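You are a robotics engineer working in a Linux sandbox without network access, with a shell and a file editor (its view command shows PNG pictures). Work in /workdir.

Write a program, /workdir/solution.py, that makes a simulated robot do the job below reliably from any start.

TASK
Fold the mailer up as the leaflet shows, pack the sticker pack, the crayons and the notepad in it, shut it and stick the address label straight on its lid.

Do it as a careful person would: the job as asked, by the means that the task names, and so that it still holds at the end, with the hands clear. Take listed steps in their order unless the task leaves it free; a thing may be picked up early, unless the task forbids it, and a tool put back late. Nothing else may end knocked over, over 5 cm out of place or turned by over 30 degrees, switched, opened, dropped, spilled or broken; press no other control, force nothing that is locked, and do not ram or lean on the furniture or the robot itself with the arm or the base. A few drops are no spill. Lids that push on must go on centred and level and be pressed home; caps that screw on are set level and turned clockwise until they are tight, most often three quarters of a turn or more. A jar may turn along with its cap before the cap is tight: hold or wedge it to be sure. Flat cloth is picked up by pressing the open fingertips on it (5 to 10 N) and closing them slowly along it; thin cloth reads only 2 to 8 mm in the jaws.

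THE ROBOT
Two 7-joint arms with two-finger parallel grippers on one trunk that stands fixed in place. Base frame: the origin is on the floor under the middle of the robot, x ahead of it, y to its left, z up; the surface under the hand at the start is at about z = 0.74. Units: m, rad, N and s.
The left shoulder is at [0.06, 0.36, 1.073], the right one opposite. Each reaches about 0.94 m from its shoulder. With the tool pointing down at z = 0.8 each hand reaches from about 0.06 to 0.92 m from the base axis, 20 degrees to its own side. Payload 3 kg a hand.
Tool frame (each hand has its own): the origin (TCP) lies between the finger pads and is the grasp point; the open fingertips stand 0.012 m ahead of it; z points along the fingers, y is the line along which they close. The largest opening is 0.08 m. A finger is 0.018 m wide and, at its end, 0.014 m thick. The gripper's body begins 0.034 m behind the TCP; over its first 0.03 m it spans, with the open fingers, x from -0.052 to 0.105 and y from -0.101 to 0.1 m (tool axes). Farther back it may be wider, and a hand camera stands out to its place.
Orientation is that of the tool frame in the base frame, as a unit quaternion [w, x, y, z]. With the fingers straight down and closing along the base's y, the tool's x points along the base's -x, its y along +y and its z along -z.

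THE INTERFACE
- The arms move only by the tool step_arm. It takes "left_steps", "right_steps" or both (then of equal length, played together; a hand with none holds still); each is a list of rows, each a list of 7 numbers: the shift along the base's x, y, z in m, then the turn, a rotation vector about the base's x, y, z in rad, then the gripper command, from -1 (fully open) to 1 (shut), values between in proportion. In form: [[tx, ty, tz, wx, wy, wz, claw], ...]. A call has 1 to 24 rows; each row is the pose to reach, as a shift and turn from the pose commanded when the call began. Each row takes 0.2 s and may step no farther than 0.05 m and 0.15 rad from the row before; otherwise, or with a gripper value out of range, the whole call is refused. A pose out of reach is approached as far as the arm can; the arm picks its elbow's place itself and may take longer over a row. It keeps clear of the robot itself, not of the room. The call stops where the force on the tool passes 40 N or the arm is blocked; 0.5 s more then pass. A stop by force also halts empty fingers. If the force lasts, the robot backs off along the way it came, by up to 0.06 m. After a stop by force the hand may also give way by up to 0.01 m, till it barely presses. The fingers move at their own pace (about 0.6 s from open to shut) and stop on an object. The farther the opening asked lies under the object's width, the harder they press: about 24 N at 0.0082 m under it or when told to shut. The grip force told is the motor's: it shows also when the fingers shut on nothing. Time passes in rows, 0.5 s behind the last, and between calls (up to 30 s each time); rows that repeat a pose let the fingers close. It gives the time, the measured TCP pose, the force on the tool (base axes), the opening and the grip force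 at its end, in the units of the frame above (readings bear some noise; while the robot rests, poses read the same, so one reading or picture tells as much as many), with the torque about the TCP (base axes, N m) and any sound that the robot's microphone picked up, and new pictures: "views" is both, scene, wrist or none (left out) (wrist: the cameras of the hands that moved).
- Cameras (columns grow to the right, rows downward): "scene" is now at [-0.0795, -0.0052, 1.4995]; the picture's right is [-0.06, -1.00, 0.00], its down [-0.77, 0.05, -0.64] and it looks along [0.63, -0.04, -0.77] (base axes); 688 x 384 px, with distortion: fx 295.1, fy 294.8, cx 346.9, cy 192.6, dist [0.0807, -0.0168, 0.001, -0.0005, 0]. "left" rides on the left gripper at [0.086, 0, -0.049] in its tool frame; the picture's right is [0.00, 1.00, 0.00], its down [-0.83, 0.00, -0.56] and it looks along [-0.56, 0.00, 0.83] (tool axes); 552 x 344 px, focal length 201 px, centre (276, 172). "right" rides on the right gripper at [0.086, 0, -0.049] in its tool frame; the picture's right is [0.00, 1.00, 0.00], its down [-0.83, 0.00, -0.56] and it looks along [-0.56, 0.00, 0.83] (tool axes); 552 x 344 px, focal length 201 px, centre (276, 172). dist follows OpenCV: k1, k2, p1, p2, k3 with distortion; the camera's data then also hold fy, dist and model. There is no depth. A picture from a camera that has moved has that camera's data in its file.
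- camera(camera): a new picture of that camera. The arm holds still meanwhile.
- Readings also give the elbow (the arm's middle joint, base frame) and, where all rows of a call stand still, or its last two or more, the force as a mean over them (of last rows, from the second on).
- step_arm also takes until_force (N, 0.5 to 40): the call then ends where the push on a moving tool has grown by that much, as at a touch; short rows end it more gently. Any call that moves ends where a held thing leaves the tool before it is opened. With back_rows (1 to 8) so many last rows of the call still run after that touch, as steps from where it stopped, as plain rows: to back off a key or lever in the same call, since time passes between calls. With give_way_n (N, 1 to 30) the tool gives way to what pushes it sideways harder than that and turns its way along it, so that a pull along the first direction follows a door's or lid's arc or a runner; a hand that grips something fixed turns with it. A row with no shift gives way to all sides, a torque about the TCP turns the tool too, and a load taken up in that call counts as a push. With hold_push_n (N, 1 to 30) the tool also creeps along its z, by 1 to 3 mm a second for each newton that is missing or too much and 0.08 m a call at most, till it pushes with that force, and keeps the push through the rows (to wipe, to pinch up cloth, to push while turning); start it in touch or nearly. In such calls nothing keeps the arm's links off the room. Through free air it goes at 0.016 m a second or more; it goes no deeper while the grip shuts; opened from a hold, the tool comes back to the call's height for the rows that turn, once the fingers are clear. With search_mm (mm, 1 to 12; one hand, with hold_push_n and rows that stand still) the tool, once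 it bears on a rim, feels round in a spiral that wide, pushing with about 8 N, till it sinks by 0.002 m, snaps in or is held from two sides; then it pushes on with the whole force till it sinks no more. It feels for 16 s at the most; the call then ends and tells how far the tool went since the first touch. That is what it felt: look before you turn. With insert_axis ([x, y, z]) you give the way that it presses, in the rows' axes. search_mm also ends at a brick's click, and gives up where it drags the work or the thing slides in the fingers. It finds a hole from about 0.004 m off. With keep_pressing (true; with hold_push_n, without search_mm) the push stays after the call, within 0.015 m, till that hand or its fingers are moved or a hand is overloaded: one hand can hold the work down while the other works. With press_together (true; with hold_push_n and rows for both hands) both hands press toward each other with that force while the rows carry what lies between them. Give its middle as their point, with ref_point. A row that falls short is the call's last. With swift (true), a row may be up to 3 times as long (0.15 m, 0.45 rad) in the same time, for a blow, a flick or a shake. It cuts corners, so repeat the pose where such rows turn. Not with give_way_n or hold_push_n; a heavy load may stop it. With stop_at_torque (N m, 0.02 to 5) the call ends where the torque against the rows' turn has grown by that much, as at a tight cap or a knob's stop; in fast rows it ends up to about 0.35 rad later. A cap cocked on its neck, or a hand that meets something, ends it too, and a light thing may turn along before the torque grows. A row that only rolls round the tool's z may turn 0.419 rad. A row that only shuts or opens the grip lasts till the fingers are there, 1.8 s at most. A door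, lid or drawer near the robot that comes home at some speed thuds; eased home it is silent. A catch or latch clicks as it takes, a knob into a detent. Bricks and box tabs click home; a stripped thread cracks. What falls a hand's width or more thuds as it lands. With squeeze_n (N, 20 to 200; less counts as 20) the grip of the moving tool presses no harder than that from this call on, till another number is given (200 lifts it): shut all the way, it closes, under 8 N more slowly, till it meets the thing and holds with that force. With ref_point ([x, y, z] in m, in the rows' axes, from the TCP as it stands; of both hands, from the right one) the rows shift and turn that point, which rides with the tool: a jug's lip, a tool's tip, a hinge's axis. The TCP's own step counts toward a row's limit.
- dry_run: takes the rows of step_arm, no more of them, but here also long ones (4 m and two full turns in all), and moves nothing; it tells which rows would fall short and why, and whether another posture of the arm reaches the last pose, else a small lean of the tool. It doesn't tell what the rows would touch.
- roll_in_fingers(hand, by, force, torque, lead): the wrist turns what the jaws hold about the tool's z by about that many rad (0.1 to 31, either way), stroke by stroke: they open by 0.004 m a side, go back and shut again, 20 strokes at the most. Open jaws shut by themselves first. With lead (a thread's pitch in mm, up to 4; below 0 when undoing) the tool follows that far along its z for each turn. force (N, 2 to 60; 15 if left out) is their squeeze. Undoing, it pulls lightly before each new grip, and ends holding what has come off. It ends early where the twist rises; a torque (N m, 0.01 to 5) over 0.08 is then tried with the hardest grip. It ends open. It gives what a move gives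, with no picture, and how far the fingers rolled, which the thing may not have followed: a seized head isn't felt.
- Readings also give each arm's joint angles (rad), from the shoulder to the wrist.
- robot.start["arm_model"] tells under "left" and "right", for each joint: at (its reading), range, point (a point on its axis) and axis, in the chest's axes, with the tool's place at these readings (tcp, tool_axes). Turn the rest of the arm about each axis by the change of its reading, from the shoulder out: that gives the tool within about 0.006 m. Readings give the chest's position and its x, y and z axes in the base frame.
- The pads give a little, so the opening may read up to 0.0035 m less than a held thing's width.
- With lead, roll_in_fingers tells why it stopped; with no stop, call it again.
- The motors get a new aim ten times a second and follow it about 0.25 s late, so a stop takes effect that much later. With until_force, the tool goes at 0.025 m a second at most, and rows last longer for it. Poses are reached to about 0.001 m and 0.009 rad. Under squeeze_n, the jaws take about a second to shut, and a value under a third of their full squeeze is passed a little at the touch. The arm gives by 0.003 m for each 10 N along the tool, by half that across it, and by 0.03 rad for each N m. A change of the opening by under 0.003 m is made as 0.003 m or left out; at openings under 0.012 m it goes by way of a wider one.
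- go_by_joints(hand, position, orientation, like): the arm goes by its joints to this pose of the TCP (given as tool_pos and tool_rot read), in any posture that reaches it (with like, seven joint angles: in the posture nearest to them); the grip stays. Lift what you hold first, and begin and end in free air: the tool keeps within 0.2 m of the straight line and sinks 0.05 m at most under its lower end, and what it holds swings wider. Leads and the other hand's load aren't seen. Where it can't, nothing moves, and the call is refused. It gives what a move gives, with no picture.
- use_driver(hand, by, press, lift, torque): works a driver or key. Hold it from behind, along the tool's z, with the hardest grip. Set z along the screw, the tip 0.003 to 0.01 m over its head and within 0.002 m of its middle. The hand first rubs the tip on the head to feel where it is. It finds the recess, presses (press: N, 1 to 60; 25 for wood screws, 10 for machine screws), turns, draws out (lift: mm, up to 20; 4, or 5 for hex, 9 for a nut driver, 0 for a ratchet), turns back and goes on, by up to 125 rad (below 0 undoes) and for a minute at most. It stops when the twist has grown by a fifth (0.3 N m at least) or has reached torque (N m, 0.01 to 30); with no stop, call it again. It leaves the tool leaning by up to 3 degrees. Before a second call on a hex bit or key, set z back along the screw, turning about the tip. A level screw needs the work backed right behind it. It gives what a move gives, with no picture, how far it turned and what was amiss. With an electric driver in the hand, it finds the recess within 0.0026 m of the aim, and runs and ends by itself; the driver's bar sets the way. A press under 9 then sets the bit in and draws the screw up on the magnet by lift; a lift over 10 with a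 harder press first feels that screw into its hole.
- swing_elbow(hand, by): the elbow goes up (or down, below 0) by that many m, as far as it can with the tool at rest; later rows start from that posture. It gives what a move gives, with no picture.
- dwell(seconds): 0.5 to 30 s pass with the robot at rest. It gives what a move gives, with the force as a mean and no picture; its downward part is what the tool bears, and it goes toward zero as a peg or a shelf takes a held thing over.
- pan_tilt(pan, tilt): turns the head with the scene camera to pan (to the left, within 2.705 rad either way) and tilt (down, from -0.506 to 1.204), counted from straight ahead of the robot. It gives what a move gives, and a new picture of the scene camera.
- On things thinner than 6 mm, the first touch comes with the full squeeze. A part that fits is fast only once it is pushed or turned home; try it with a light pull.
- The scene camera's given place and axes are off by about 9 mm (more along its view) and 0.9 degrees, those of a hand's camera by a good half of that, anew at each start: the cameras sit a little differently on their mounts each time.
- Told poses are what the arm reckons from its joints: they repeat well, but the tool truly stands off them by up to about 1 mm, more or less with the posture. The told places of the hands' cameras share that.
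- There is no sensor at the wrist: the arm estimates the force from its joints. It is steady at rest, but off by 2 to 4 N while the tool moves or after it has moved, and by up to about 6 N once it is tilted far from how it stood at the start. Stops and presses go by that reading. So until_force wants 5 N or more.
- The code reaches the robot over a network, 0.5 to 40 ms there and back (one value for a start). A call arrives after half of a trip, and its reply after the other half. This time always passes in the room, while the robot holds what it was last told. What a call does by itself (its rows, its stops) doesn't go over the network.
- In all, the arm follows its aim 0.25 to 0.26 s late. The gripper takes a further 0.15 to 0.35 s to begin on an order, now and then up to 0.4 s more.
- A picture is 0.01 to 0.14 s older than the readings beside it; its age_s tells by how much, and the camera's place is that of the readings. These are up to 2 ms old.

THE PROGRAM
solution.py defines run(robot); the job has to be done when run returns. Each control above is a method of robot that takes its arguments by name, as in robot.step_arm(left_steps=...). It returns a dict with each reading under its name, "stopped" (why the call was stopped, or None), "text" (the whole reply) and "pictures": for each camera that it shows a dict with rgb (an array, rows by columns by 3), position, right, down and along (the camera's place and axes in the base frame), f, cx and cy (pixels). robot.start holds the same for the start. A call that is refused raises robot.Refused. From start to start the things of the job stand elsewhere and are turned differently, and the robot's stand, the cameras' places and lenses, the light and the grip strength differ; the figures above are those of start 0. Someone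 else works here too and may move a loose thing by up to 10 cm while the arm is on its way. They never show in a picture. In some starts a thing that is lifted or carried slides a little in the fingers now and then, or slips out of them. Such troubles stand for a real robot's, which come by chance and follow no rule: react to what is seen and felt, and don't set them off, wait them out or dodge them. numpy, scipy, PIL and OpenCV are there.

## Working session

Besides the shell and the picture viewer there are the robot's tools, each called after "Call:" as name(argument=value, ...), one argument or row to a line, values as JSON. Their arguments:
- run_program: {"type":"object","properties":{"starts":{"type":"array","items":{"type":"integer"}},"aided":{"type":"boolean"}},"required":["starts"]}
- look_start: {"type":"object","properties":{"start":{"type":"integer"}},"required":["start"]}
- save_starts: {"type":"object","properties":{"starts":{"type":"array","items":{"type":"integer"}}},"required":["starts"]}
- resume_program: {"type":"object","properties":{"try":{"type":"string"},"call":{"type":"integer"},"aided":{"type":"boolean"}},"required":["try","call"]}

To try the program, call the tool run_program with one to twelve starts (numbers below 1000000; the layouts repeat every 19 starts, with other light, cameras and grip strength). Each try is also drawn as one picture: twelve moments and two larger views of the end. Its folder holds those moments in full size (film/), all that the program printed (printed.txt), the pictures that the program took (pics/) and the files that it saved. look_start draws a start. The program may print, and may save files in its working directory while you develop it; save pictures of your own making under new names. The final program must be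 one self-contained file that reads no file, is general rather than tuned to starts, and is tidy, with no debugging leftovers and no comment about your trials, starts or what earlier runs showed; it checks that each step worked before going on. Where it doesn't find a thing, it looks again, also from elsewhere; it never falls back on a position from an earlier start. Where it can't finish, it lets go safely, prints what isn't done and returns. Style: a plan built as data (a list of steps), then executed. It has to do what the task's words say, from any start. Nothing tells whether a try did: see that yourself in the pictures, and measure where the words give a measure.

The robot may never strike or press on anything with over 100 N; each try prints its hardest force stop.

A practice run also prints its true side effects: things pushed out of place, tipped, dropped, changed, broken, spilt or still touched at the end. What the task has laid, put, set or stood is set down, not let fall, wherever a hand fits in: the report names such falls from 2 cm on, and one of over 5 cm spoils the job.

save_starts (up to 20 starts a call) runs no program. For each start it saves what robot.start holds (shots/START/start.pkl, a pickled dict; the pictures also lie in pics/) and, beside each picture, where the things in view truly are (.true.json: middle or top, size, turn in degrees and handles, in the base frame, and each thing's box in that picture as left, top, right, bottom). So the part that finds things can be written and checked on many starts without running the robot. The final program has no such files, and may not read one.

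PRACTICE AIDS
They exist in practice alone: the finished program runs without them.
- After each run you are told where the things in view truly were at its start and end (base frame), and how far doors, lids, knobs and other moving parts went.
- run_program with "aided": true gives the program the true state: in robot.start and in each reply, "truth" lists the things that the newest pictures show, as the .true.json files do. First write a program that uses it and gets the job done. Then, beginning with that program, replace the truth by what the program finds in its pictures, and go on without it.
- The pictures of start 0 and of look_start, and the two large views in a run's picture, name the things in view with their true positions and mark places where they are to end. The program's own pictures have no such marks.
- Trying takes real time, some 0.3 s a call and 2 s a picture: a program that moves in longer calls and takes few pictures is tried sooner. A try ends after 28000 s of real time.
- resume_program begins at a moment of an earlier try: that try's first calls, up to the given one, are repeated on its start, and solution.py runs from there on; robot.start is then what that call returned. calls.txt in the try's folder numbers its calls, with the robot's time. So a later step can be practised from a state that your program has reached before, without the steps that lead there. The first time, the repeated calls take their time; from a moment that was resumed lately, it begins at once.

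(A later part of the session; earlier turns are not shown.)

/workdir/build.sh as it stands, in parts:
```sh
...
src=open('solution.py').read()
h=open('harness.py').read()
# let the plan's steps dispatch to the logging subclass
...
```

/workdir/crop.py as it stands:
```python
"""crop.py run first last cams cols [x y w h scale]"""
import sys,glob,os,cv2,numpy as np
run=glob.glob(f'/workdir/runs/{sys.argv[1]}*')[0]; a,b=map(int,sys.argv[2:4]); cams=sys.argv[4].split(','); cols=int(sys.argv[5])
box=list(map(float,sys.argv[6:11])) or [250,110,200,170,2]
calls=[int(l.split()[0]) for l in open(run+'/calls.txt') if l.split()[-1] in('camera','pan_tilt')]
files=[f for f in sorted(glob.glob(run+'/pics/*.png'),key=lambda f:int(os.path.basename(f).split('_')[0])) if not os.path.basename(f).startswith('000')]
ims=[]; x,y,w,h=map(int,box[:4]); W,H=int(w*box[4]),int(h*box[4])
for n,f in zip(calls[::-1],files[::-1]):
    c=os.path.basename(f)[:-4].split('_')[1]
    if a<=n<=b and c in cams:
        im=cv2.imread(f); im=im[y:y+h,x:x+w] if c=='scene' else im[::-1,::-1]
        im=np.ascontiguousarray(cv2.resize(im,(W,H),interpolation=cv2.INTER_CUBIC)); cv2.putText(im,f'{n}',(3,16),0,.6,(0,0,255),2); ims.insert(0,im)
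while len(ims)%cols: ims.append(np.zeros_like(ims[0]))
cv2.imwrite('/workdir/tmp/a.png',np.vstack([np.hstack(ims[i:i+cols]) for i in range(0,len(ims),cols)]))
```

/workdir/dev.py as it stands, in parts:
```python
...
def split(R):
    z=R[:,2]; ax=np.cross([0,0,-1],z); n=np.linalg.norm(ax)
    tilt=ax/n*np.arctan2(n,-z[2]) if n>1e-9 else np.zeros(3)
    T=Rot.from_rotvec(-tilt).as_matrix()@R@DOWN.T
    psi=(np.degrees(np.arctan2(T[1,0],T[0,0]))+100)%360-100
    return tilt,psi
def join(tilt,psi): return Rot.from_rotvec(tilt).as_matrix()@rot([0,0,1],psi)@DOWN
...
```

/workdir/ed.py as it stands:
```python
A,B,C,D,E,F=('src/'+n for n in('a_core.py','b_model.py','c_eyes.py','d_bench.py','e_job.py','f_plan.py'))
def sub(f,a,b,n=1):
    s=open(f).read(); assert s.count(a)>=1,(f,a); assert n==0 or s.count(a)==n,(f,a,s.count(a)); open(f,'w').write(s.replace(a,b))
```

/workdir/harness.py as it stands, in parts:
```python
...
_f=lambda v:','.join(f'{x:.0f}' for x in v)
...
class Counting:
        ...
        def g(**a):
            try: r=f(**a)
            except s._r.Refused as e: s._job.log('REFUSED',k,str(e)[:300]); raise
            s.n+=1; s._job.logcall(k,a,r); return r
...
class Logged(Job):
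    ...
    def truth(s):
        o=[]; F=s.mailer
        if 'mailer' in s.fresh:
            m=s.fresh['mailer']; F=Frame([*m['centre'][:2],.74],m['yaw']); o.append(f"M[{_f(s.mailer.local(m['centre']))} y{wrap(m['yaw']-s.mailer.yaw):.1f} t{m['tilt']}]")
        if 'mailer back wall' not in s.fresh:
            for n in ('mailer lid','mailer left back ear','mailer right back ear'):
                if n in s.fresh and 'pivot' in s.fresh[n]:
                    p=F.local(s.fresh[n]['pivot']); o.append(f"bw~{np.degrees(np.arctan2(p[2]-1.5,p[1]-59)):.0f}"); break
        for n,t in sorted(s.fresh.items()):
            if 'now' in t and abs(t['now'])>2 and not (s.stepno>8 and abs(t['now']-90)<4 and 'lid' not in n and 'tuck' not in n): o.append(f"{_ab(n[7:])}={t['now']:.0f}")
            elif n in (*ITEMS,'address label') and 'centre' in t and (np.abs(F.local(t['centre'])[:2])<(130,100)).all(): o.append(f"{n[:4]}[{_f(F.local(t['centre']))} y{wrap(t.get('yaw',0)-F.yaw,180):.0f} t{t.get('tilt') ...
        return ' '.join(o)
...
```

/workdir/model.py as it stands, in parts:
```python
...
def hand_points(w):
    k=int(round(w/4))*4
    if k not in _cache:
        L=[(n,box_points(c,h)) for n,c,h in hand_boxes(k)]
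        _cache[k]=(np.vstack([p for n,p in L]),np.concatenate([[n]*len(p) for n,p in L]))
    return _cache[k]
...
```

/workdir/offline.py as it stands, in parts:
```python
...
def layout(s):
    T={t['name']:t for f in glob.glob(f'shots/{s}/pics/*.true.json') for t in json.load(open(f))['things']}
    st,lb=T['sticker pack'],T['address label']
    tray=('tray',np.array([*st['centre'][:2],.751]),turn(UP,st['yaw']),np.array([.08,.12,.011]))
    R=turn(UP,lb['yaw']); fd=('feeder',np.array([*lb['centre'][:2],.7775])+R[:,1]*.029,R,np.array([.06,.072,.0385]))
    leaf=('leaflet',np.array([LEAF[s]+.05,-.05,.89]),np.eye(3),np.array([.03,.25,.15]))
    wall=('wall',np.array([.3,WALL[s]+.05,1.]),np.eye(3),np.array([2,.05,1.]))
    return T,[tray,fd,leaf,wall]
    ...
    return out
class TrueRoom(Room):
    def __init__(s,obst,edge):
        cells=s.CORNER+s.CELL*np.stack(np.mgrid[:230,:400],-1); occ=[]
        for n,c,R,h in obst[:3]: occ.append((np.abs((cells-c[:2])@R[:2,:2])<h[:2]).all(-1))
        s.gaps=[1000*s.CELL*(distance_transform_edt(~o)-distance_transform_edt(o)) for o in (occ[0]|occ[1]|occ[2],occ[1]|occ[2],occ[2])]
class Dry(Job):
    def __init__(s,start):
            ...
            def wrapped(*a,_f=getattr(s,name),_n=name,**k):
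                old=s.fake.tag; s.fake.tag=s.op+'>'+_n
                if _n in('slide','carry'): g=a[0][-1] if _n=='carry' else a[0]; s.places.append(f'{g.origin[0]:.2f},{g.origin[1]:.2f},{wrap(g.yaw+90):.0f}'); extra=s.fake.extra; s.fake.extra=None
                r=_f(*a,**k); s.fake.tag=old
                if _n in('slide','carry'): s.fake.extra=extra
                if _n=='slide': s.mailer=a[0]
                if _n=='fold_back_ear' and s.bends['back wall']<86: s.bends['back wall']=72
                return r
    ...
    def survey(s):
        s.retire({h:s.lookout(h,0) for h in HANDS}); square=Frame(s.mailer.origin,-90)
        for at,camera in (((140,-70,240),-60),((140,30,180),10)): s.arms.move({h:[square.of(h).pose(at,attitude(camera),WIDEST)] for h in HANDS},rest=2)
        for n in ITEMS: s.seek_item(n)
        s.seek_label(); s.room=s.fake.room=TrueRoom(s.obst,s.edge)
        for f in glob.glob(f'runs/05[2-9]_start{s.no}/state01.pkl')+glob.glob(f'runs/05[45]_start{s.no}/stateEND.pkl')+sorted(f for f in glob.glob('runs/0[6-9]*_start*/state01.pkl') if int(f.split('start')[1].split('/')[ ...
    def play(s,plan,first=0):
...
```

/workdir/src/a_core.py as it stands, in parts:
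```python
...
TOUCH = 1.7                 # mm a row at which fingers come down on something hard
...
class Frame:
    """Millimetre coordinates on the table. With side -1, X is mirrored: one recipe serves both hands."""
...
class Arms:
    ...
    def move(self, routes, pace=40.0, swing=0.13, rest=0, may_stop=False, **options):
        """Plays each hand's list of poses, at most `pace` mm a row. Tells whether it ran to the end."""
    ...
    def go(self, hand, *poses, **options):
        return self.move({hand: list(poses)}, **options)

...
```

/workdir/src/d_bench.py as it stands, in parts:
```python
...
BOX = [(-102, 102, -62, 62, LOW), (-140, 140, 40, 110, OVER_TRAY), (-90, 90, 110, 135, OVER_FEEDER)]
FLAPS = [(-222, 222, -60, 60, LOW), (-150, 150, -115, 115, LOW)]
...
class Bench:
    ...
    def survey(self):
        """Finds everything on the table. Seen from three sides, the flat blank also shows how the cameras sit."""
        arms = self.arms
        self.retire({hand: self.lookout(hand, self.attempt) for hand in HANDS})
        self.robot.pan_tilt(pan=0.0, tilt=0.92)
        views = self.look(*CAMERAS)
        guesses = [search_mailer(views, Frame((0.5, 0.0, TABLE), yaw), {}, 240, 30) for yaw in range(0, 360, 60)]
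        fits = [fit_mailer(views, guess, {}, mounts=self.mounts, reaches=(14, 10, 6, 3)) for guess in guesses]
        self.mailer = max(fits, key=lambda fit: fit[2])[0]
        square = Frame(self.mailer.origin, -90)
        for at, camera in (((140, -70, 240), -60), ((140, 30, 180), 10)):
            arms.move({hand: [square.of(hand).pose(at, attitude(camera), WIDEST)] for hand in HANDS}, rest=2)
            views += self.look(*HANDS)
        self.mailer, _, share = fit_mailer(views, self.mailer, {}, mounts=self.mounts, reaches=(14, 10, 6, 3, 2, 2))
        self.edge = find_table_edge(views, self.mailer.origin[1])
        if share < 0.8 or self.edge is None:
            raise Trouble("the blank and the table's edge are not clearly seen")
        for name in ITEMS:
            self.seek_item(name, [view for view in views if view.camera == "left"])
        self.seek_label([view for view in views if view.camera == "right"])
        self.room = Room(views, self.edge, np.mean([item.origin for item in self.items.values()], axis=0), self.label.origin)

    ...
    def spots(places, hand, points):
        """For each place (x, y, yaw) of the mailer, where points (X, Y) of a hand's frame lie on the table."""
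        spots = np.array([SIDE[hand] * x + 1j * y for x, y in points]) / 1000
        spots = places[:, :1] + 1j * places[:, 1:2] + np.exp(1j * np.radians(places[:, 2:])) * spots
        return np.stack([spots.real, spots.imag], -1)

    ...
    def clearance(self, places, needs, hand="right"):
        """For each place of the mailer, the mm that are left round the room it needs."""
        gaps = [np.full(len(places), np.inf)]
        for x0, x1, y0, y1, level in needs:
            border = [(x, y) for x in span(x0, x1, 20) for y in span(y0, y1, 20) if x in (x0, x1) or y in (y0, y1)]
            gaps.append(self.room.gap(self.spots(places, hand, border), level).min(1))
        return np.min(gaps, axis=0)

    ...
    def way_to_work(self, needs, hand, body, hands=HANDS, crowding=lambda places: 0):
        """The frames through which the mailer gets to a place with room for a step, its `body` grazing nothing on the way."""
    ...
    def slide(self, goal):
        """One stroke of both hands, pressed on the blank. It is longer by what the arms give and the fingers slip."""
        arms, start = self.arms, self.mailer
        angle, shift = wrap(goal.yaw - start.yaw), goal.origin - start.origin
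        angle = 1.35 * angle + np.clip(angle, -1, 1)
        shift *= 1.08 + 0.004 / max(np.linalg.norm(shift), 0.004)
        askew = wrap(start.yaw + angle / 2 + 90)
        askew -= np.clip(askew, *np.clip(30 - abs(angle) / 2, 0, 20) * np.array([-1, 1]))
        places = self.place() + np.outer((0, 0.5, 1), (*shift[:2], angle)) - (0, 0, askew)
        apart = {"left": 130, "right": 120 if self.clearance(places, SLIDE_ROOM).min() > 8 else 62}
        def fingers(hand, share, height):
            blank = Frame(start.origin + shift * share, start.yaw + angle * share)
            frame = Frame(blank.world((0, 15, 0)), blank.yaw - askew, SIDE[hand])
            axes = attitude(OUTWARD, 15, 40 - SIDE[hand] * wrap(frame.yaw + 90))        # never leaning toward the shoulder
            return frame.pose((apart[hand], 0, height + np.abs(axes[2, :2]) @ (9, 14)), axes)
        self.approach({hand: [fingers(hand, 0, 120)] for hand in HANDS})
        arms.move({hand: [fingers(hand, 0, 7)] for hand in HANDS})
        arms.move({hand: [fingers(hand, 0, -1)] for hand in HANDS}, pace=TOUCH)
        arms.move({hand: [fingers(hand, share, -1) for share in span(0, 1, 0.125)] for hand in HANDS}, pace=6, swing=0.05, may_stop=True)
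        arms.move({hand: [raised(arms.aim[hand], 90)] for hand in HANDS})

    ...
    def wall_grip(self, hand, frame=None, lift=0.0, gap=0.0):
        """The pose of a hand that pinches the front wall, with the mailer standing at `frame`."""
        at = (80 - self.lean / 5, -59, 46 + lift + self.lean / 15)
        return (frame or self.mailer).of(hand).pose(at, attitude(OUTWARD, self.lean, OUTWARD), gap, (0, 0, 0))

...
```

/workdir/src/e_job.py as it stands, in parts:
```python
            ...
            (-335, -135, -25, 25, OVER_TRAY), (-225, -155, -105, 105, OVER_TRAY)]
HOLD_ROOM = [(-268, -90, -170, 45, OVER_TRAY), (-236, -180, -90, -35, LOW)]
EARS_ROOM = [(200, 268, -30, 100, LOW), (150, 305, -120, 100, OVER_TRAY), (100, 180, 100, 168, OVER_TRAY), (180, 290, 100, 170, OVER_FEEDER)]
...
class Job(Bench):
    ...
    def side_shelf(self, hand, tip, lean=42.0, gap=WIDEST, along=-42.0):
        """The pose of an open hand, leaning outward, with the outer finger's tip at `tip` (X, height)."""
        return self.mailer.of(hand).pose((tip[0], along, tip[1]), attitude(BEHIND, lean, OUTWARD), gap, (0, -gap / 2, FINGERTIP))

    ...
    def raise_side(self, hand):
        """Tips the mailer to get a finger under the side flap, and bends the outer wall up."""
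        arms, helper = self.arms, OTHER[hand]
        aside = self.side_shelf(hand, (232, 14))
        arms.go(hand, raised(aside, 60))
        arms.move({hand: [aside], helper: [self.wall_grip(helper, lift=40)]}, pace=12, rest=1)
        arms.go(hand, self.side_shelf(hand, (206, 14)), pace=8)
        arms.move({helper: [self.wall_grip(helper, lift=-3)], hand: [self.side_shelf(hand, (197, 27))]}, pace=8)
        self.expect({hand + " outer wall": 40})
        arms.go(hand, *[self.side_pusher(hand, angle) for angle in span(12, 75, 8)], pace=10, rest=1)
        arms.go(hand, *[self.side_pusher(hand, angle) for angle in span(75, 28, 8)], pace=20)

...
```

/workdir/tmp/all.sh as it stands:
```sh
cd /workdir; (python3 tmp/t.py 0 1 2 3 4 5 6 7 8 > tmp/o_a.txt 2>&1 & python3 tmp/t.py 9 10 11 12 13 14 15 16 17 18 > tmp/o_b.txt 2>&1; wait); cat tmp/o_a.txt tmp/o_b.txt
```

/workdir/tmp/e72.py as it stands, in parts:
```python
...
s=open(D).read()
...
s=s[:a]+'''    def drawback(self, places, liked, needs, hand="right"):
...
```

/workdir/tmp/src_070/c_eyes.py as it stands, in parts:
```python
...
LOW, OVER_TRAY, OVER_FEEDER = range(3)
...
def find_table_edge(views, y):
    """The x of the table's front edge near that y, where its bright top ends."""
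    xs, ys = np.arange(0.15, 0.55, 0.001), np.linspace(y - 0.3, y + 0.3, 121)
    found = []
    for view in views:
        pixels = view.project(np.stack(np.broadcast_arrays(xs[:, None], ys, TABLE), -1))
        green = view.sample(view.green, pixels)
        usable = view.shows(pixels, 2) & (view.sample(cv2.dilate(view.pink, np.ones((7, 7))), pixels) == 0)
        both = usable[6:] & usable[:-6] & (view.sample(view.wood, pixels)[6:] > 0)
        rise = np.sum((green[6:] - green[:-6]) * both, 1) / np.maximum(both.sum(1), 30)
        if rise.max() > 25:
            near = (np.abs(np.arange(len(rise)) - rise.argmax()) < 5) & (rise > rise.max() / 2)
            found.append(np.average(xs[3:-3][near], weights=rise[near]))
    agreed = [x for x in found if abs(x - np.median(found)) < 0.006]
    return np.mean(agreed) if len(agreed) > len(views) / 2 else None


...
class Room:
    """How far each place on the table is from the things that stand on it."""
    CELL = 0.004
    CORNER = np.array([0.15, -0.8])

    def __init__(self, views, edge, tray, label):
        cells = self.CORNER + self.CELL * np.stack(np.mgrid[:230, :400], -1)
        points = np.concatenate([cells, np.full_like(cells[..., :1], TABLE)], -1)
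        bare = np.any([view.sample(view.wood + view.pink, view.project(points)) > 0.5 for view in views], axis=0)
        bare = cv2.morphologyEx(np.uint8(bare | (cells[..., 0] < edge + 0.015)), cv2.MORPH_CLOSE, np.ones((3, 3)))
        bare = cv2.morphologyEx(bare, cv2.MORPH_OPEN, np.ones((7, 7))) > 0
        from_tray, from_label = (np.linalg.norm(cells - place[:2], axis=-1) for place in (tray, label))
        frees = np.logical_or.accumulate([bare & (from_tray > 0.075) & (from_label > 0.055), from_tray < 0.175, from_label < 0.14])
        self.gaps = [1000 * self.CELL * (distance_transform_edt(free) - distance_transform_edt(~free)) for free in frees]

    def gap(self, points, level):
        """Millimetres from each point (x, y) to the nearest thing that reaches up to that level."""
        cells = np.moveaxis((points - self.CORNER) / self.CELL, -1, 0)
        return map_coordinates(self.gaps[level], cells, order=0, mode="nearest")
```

```bash
cd /workdir && cat > tmp/e1.py <<'EOF'
exec(open('ed.py').read())
sub(D,'self.edge = find_table_edge(views, self.mailer.origin[1])','self.edge = find_table_edge(views[:-2], self.mailer.origin[1])     # the last two views graze the edge')
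sub(C,'len(agreed) > len(views) / 2','len(agreed) > max(1, len(found) / 2)')
sub('harness.py',"        if 'mailer back wall' not in s.fresh:\n","""        for n in ('order tray','label feeder'):
            if n in s.fresh:
                c=np.array(s.fresh[n]['centre'][:2]); c0=s.__dict__.setdefault('was',{}).setdefault(n,c)
                if np.linalg.norm(c-c0)>.003: o.append(f'PUSHED {n} {_f(1000*(c-c0))}'); s.was[n]=c
        if 'mailer back wall' not in s.fresh:\n""")
EOF
python3 tmp/e1.py; cat tmp/scenes.py | head -12; ls runs/076_start71/pics/*scene.png | sed 's/.*pics\///; s/_scene.png//' | tr '\n' ' '; python3 tmp/scenes.py 076_start71 170 110 260 150 1.1 5 20 260
```

```text
"""scenes.py run x y w h scale cols [first last] : contact sheet of scene pictures with call numbers"""
import sys,subprocess
a=sys.argv
subprocess.run(['python3','crop.py',a[1],*(a[8:10] or ['0','9999']),'scene',a[7],*a[2:7]],cwd='/workdir')
000 002 003 020 033 039 051 057 069 075 096 107 124 130 155 162 170 194 200 206 215 237 242 259 265 272 305 311 318 326 352 357 363 367 377 389 393 403 415 419 429 441 446 464 470 490 495 504 540 554 630 
```

View /workdir/tmp/a.png

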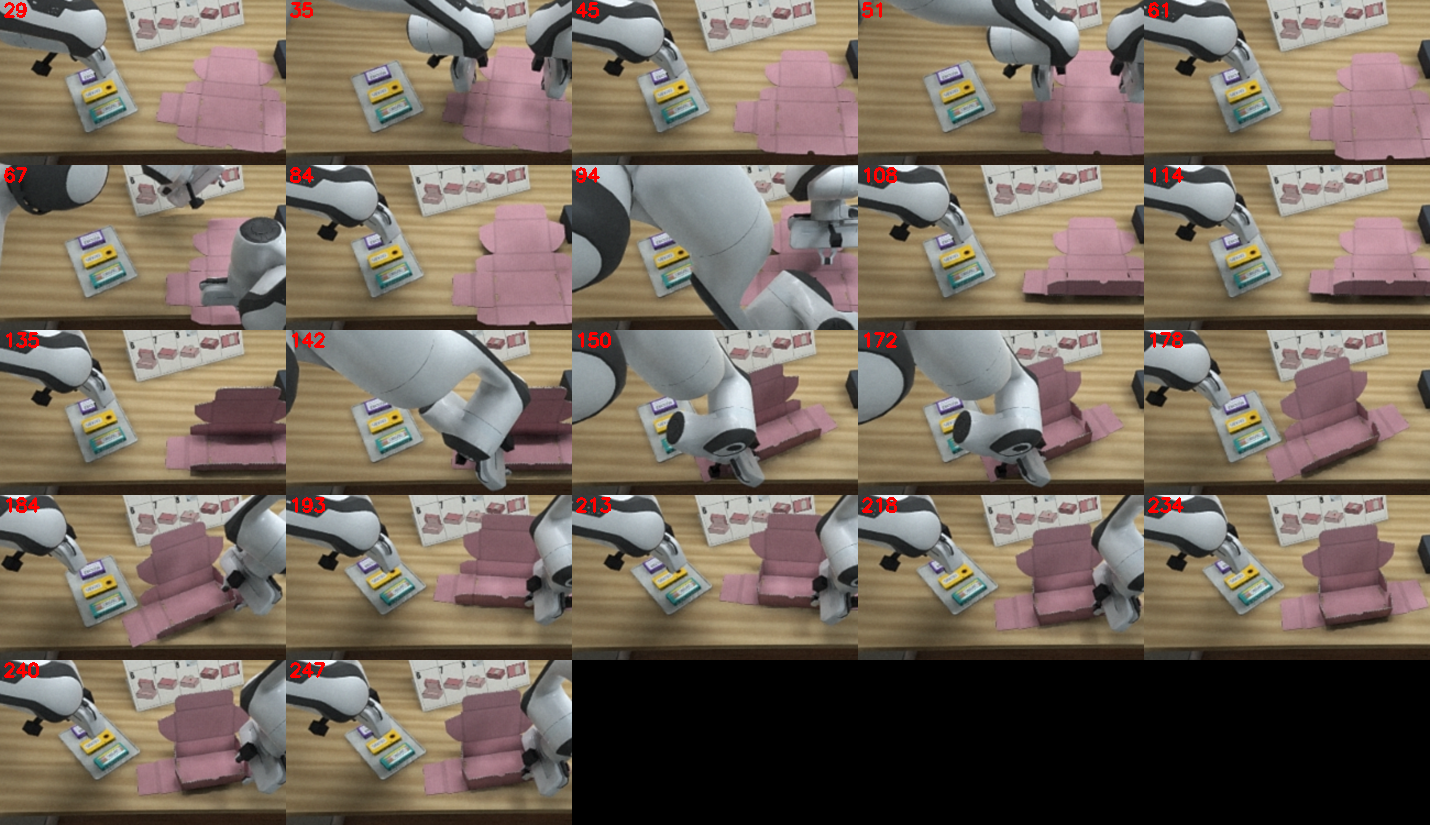

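```bash
cd /workdir && cat > tmp/way6.py <<'EOF'
exec(open('offline.py').read())
from PIL import Image
run=sys.argv[1]; s=int(run.split('start')[1])%19
st=pickle.loads(zlib.decompress(open(f'runs/{run}/state05.pkl','rb').read()))
d=Dry(s); d.room=Room.__new__(Room); d.room.gaps=[g.astype(float) for g in st['gaps']]; d.edge=st['job']['edge']; d.mailer=Frame(*st['job']['mailer'][1:]); d.holder='right'
body=FLAPS+BOX+HOLD_ROOM
way=d.way_to_work(EARS_ROOM,'left',body); seen=d.room; true=TrueRoom(d.obst,d.edge)
P=np.array([[*f.origin[:2],f.yaw] for f in (d.mailer,*way)])
a=d.clearance(P,FLAPS,'left'); b=d.clearance(P,HOLD_ROOM,'left'); d.room=true; c=d.clearance(P,FLAPS,'left')
for r in zip(P,a,b,c): print(np.round(r[0],3),np.round(r[1:]))
im=np.dstack([(seen.gaps[0]<0)*200,(true.gaps[0]<0)*200,0*seen.gaps[0]]).astype(np.uint8).copy(); im=cv2.resize(im,None,fx=3,fy=3,interpolation=0)
for p in P[::2]:
    q=(d.spots(p[None],'left',[(-222,-60),(-222,60),(222,60),(222,-60)])[0]-Room.CORNER)/Room.CELL*3+1
    cv2.polylines(im,[np.int32(q[:,::-1])],True,(255,255,255),1)
Image.fromarray(im[:500,200:1000][::-1,::-1]).save('tmp/a.png')
EOF
python3 tmp/way6.py 076_start71; grep -v '^      q' runs/076_start71/full.txt | awk '$1>=184 && $1<=194' | cut -c1-140
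```

```text
[ 4.2300e-01  1.0000e-03 -6.4566e+01] [11. 43.  8.]
[ 4.24e-01 -1.00e-02 -6.50e+01] [14. 32. 11.]
[ 4.24e-01 -2.00e-02 -6.50e+01] [17. 25. 14.]
[ 4.14e-01 -3.00e-02 -7.00e+01] [14. 20. 11.]
[ 4.14e-01 -4.00e-02 -7.50e+01] [ 5.  8. -4.]
[ 4.24e-01 -4.00e-02 -8.00e+01] [ 8.  8. -8.]
[ 4.34e-01 -4.00e-02 -8.50e+01] [11. 12. -4.]
[ 4.43e-01 -5.00e-02 -9.00e+01] [20. 17.  4.]
[ 4.53e-01 -5.00e-02 -9.00e+01] [20. 11.  9.]
[ 4.63e-01 -5.00e-02 -9.50e+01] [16. 20. -4.]
[ 4.73e-01 -6.00e-02 -9.50e+01] [14. 12. -4.]
[ 4.73e-01 -7.00e-02 -9.50e+01] [ 8. 12. -8.]
187 t=277 take_hold:965 l -300,137,200 F -1,1,0 o79.6 | r 66,-59,38 F -0,2,-0 o55.4  
188 t=280 take_hold:967 l -300,137,200 F -1,1,0 o79.6 | r 66,-59,39 F -1,2,0 o2.9 g45  
189 t=283 carry:975 l -254,116,200 F -0,-0,0 o79.6 | r 94,-75,41 F -2,1,0 o2.9 g45  
190 t=284 carry:975 l -244,114,200 F -0,-0,-1 o79.6 | r 113,-69,40 F -2,1,0 o2.9 g45  
191 t=286 carry:978 l -334,-80,200 F 0,0,-1 o79.6 | r 66,-58,38 F -3,-4,19 o2.9 g44  
192 t=287 retire:755 l -334,-80,200 F 0,-0,-1 o79.6 | r 66,-58,38 F -2,-4,19 o2.9 g45  
```

View /workdir/tmp/a.png

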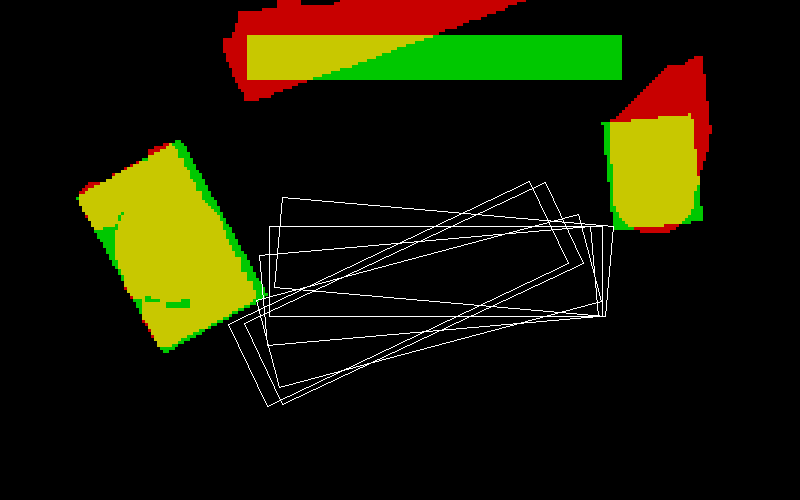

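```bash
cd /workdir && cat > tmp/foot2.py <<'EOF'
exec(open('offline.py').read())
d=Dry(0); d.mailer=Frame((0,0,0),0); d.lean=35
P=d.wall_grip('right',lift=-6); pts,n=model.hand_points(3); W=1000*(pts@P.axes.T+P.place); n=np.array(n)
for lvl in (32,87):
    for name in sorted(set(n)):
        m=(n==name)&(W[:,2]<lvl)
        if m.any(): print(lvl,name,W[m].min(0).round(),W[m].max(0).round())
T,_=layout(0); print({k:T[k].get('size') for k in ('order tray','label feeder')})
for f in sorted(glob.glob('runs/07[06]_start*/state01.pkl')):
    s=int(f.split('start')[1].split('/')[0]); T,obst=layout(s%19); g=pickle.loads(zlib.decompress(open(f,'rb').read()))['gaps'][0].astype(float)
    R=Room.__new__(Room); R.gaps=[g]; out=[]
    for nme,c,A,h in obst[:2]:
        u=np.linspace(-.8,.8,9); sides=[np.c_[u*0+a,u] for a in (1,-1)]+[np.c_[u,u*0+a] for a in (1,-1)]
        out.append(' '.join(f'{np.median(R.gap(c[:2]+(p*h[:2])@A[:2,:2].T,0)):.0f}' for p in sides))
    print(s,s%19,' | '.join(out),end=' ;; ')
EOF
python3 tmp/foot2.py
```

```text
32 cam [187. -80.  17.] [207. -38.  29.]
32 finger [ 73. -75.  27.] [ 73. -43.  27.]
87 cam [165. -80.  17.] [223. -38.  76.]
87 finger [ 59. -85.  27.] [100. -33.  75.]
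87 slab [  76. -163.   59.] [138.  45.  86.]
87 strut [162. -65.  59.] [194. -53.  84.]
{'order tray': [0.16, 0.24, 0.01], 'label feeder': [0.12, 0.118, 0.075]}
40 2 4 11 8 -4 | 4 8 -12 -8 ;; 41 3 5 8 8 -11 | 8 4 -25 -4 ;; 42 4 8 -5 8 4 | -16 8 11 -5 ;; 43 5 8 4 11 4 | -4 8 -29 -5 ;; 45 7 4 8 5 -4 | -5 11 -34 -8 ;; 46 8 4 8 4 -8 | -4 8 -45 -8 ;; 47 9 8 4 5 5 | -24 11 -20 -8 ;; 48 10 8 -8 11 4 | -16 12 8 -5 ;; 50 12 4 12 4 -8 | -14 8 -17 -5 ;; 52 14 4 14 5 4 | -8 8 -23 -4 ;; 53 15 14 -4 4 8 | 4 8 -28 -5 ;; 54 16 8 8 -4 14 | 4 5 -25 -5 ;; 57 0 -8 8 -4 11 | -20 8 -4 -4 ;; 58 1 -8 8 5 8 | 8 8 -20 -4 ;; 59 2 8 8 8 -4 | 4 8 -12 -8 ;; 63 6 8 -4 8 4 | -12 8 8 -4 ;; 64 7 4 8 4 4 | -8 11 -16 -8 ;; 68 11 5 8 -11 11 | -5 11 -36 -5 ;; 70 13 5 11 5 8 | -16 8 8 -5 ;; 71 14 4 11 4 -4 | -5 8 -31 -4 ;; 73 16 8 5 -4 8 | 4 5 -28 -5 ;; 74 17 4 8 5 -4 | -16 8 -4 -5 ;; 75 18 -4 8 4 8 | -4 8 -34 -5 ;; 
```

```bash
cd /workdir && cat > tmp/e1.py <<'EOF'
exec(open('ed.py').read())
sub(E,'HOLD_ROOM = [(-268, -90, -170, 45, OVER_TRAY), (-236, -180, -90, -35, LOW)]','HOLD_ROOM = [(-145, -75, -168, 50, OVER_TRAY), (-228, -160, -85, -35, LOW)]')
sub(C,'''    CORNER = np.array([0.15, -0.8])
''','''    CORNER = np.array([0.15, -0.8])
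    OVERHANG = 7.0      # mm of a thing's rim under which some view still sees bare table
''')
sub(C,'order=0, mode="nearest")','order=0, mode="nearest") - self.OVERHANG')
sub(D,'SLIDE_ROOM).min() > 8','SLIDE_ROOM).min() > 3')
sub(E,'''        arms.move({helper: [self.wall_grip(helper, lift=-3)], hand: [self.side_shelf(hand, (197, 27))]}, pace=8)
''','''        arms.move({helper: [self.wall_grip(helper, lift=5)], hand: [self.side_shelf(hand, (199, 25))]}, pace=8)
        arms.go(helper, self.wall_grip(helper, lift=-3), pace=TOUCH)
''')
sub('offline.py','class TrueRoom(Room):\n','class TrueRoom(Room):\n    OVERHANG=0\n')
sub('offline.py',"s.room.gaps=[g.astype(float) for g in pickle","s.room.OVERHANG=Room.OVERHANG; s.room.gaps=[g.astype(float) for g in pickle")
sub('offline.py',"s.fake.extra=None\n","s.fake.extra=None\n                if _n=='carry' and int(s.op)<7: R=s.room; s.room=TrueRoom(s.obst[:2]+s.obst[1:2],0); s.places[-1]+=f\" [{s.clearance(np.array([[*f.origin[:2],f.yaw] for f in a[0]]),FLAPS).min():.0f}]\"; s.room=R\n")
EOF
python3 tmp/e1.py; grep -h -B2 -A1 'slide.*stopped' runs/07[06]*/full.txt | cut -c1-150 | head -24; bash tmp/all.sh | cut -c1-250
```

```text
80 t=85 slide:923 l -130,15,6 F -0,1,7 o0.0 g29 | r 63,15,5 F 1,-4,11 o0.0 g29  
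      q [ 0.7  0.4 -0.   2.5  0.9  0.3 -1.3] [ 0.9  0.5 -0.3  2.3  0.9  0.5 -2.2]
81 t=88 slide:924 l -120,59,6 F -5,-6,14 o3.4 g2 | r 63,-2,6 F 1,-1,6 o0.0 g29 stopped in row 12 (left hand): the force on the tool passed its limit a
      q [ 0.5  0.4  0.1  2.4  0.7  0.4 -1.5] [ 0.9  0.5 -0.3  2.3  0.9  0.5 -1.9]
--
22 t=21 slide:923 l -130,29,6 F -2,-1,5 o0.0 g35 | r 62,8,5 F -1,-1,9 o0.0 g33  
      q [ 0.5  0.6  0.3  2.2  0.2  0.3 -0.5] [ 0.4  0.5 -0.1  2.3  0.6  0.5 -2.4]
23 t=24 slide:924 l -147,62,7 F -1,-2,1 o0.0 | r 35,1,6 F -0,2,-1 o0.0 g33 stopped in row 10 (left hand): the force on the tool passed its limit at 40
      q [ 0.3  0.6  0.4  2.3  0.2  0.3 -0.8] [ 0.5  0.5 -0.1  2.4  0.7  0.5 -2.1]
--
22 t=20 slide:923 l -130,15,6 F 2,-3,8 o0.0 g16 | r 62,15,6 F 2,-3,6 o0.0 g17  
      q [ 0.3  0.6  0.3  2.2  0.3  0.4 -1.5] [ 0.7  0.4 -0.2  2.5  0.9  0.4 -1.6]
23 t=24 slide:924 l -80,-52,7 F 3,0,4 o0.0 | r 106,-1,6 F 3,-1,4 o0.0 g17 stopped in row 22 (left hand): the force on the tool passed its limit at 40 
      q [ 0.5  0.5  0.3  2.4  0.4  0.3 -1.2] [ 0.6  0.4 -0.1  2.6  0.9  0.4 -2. ]
--
21 t=18 slide:923 l -129,15,6 F -2,-2,7 o0.0 g27 | r 62,15,6 F 1,-2,7 o0.0 g28  
      q [ 0.4  0.8  0.4  1.9 -0.1  0.5 -1. ] [ 0.4  0.4 -0.2  2.5  0.8  0.4 -1.9]
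22 t=23 slide:924 l -177,-66,7 F -1,-0,2 o0.0 | r 14,-45,7 F 1,1,3 o0.0 g27 stopped in row 22 (left hand): the force on the tool passed its limit at 4
      q [ 0.3  0.6  0.5  2.3  0.   0.3 -1. ] [ 0.5  0.3 -0.1  2.6  0.9  0.3 -2. ]
--
22 t=19 slide:941 l -130,15,6 F -0,-3,6 o0.0 g34 | r 62,15,6 F -0,0,8 o0.0 g31  
      q [ 0.3  0.6  0.3  2.2  0.3  0.4 -1.5] [ 0.6  0.4 -0.   2.5  0.8  0.4 -1.6]
23 t=22 slide:942 l -105,-19,7 F -1,1,2 o8.6 | r 85,8,6 F 1,0,6 o0.0 g32 stopped in row 13 (left hand): the force on the tool passed its limit at 40 N
      q [ 0.4  0.5  0.3  2.3  0.3  0.3 -1.3] [ 0.5  0.4  0.   2.6  0.8  0.3 -1.8]
== 0 edge 0.29 sim 692s real 18s 0.38,-0.07,0 | 0.46,-0.03,5 [16] | 0.44,-0.03,10 [25] | 0.46,-0.01,5 [4] | 0.47,0.00,0 | 0.47,-0.10,-5 | 0.47,-0.01,0

== 1 edge 0.44 sim 673s real 17s 0.53,-0.02,0 | 0.52,-0.01,0 [86] | 0.52,-0.01,0 [79] | 0.52,-0.01,0 [79] | 0.52,-0.01,0 | 0.52,-0.01,0

== 2 edge 0.29 sim 678s real 18s 0.38,-0.03,0 | 0.42,0.03,-10 [-8] | 0.47,-0.04,0 [4] | 0.45,-0.03,10 [6] | 0.45,0.00,-5 | 0.47,0.00,0
   1>slide: room 0 (r cam/feeder)
   3: room -0 (r slab/feeder)
   5>fold_back_ear: room -1 (l cam/tray)
== 3 edge 0.34 sim 723s real 18s 0.43,-0.02,77 | 0.43,-0.02,38 | 0.43,-0.02,0 | 0.44,0.01,-5 [69] | 0.46,0.00,0 [52] | 0.46,0.00,0 [49] | 0.46,0.00,0 | 0.46,0.00,0

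== 4 edge 0.29 sim 694s real 18s 0.38,-0.07,-25 | 0.38,-0.07,0 | 0.47,0.00,0 [27] | 0.46,-0.01,5 [47] | 0.47,0.00,0 [27] | 0.47,0.00,0 | 0.47,-0.06,0

== 5 edge 0.24 sim 718s real 18s 0.33,-0.11,0 | 0.39,-0.07,20 [14] | 0.54,-0.16,-15 [-6] | 0.44,-0.14,10 [-6] | 0.48,-0.05,-10 | 0.47,-0.14,0 | 0.47,-0.06,0
   4>fold_front_ear: arms -6 (cap/bar)
   5>locate>J: mailer -9 (l finger/m tuck flap)
   5>fold_back_ear: room 3 (l cam/tray)
== 6 edge 0.34 sim 683s real 18s 0.43,-0.01,0 | 0.46,0.00,0 [98] | 0.46,0.00,0 [98] | 0.46,0.00,0 [98] | 0.46,0.00,0 | 0.47,-0.03,0

== 7 edge 0.34 sim 729s real 19s 0.43,-0.14,0 | 0.42,-0.05,15 [11] | 0.51,-0.15,-15 [6] | 0.45,-0.11,10 [6] | 0.47,-0.01,0 | 0.46,-0.08,-5 | 0.47,-0.01,0
   3: room 4 (l slab/tray)
   4>fold_back_ear: room 2 (r cam/feeder)
   5>fold_back_ear: room 0 (l cam/tray)
== 8 edge 0.34 sim 692s real 18s 0.43,-0.08,0 | 0.43,-0.08,15 [20] | 0.48,-0.12,0 [28] | 0.46,-0.08,10 [23] | 0.47,-0.01,0 | 0.47,-0.04,0
   4>fold_front_ear: arms -6 (cap/bar)
== 9 edge 0.29 sim 682s real 18s 0.38,-0.05,0 | 0.45,0.00,0 [25] | 0.47,-0.06,0 [34] | 0.47,-0.05,0 [57] | 0.47,-0.01,0 | 0.47,-0.01,0

== 10 edge 0.34 sim 676s real 18s 0.43,-0.09,0 | 0.47,-0.09,5 [20] | 0.47,-0.14,5 [32] | 0.47,-0.10,10 [32] | 0.47,-0.01,0 | 0.47,-0.07,0

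== 11 edge 0.34 sim 674s real 18s 0.43,-0.05,0 | 0.47,0.00,0 [59] | 0.46,0.00,0 [69] | 0.47,0.00,0 [59] | 0.47,0.00,0 | 0.47,-0.04,-5

== 12 edge 0.34 sim 689s real 18s 0.43,-0.09,0 | 0.45,-0.08,15 [16] | 0.47,-0.13,5 [24] | 0.45,-0.15,10 [32] | 0.47,-0.01,0 | 0.47,-0.04,0
   4>fold_front_ear: arms -5 (cap/bar)
== 13 edge 0.39 sim 685s real 17s 0.48,-0.07,0 | 0.47,-0.03,0 [20] | 0.47,-0.09,5 [37] | 0.47,-0.03,0 [23] | 0.47,-0.01,0 | 0.47,-0.06,-5

== 14 edge 0.29 sim 702s real 18s 0.38,-0.13,0 | 0.41,-0.01,20 [4] | 0.51,-0.06,5 [4] | 0.43,-0.06,10 [9] | 0.47,-0.01,0 | 0.47,-0.02,0 | 0.45,-0.02,0
   1>locate>J: room -4 (l l7/leaflet)
   1: room 0 (l j7/leaflet)
   3: room -7 (l j7/leaflet)
   4>fold_back_ear: room -9 (r cam/feeder)
   5>locate>J: mailer -0 (l slab/m tuck flap)
   5>fold_back_ear: room -1 (l cam/tray)
   15: room 3 (l j7/leaflet)
== 15 edge 0.24 sim 722s real 19s 0.33,-0.09,0 | 0.43,-0.06,20 [16] | 0.45,-0.15,10 [16] | 0.47,-0.14,10 [14] | 0.47,-0.01,0 | 0.47,-0.07,0 | 0.44,-0.03,10
   5>fold_back_ear: room 3 (l cam/tray)
   15: room -13 (l j7/leaflet)
== 16 edge 0.29 sim 694s real 18s 0.38,-0.15,0 | 0.56,-0.05,-10 [8] | 0.50,-0.11,-5 [20] | 0.56,0.07,-25 [-25] | 0.47,0.00,0 | 0.47,-0.08,5
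   6>roll_side: arms -6 (bar/cap)
   15: room -8 (l j7/leaflet)
== 17 edge 0.29 sim 688s real 18s 0.38,-0.07,0 | 0.46,-0.02,5 [22] | 0.44,-0.02,10 [20] | 0.46,0.00,5 [4] | 0.47,0.00,0 | 0.47,-0.04,0

== 18 edge 0.39 sim 677s real 18s 0.48,-0.05,0 | 0.47,-0.04,0 [23] | 0.47,-0.09,10 [41] | 0.47,-0.06,5 [48] | 0.47,-0.01,0 | 0.47,-0.04,0
```

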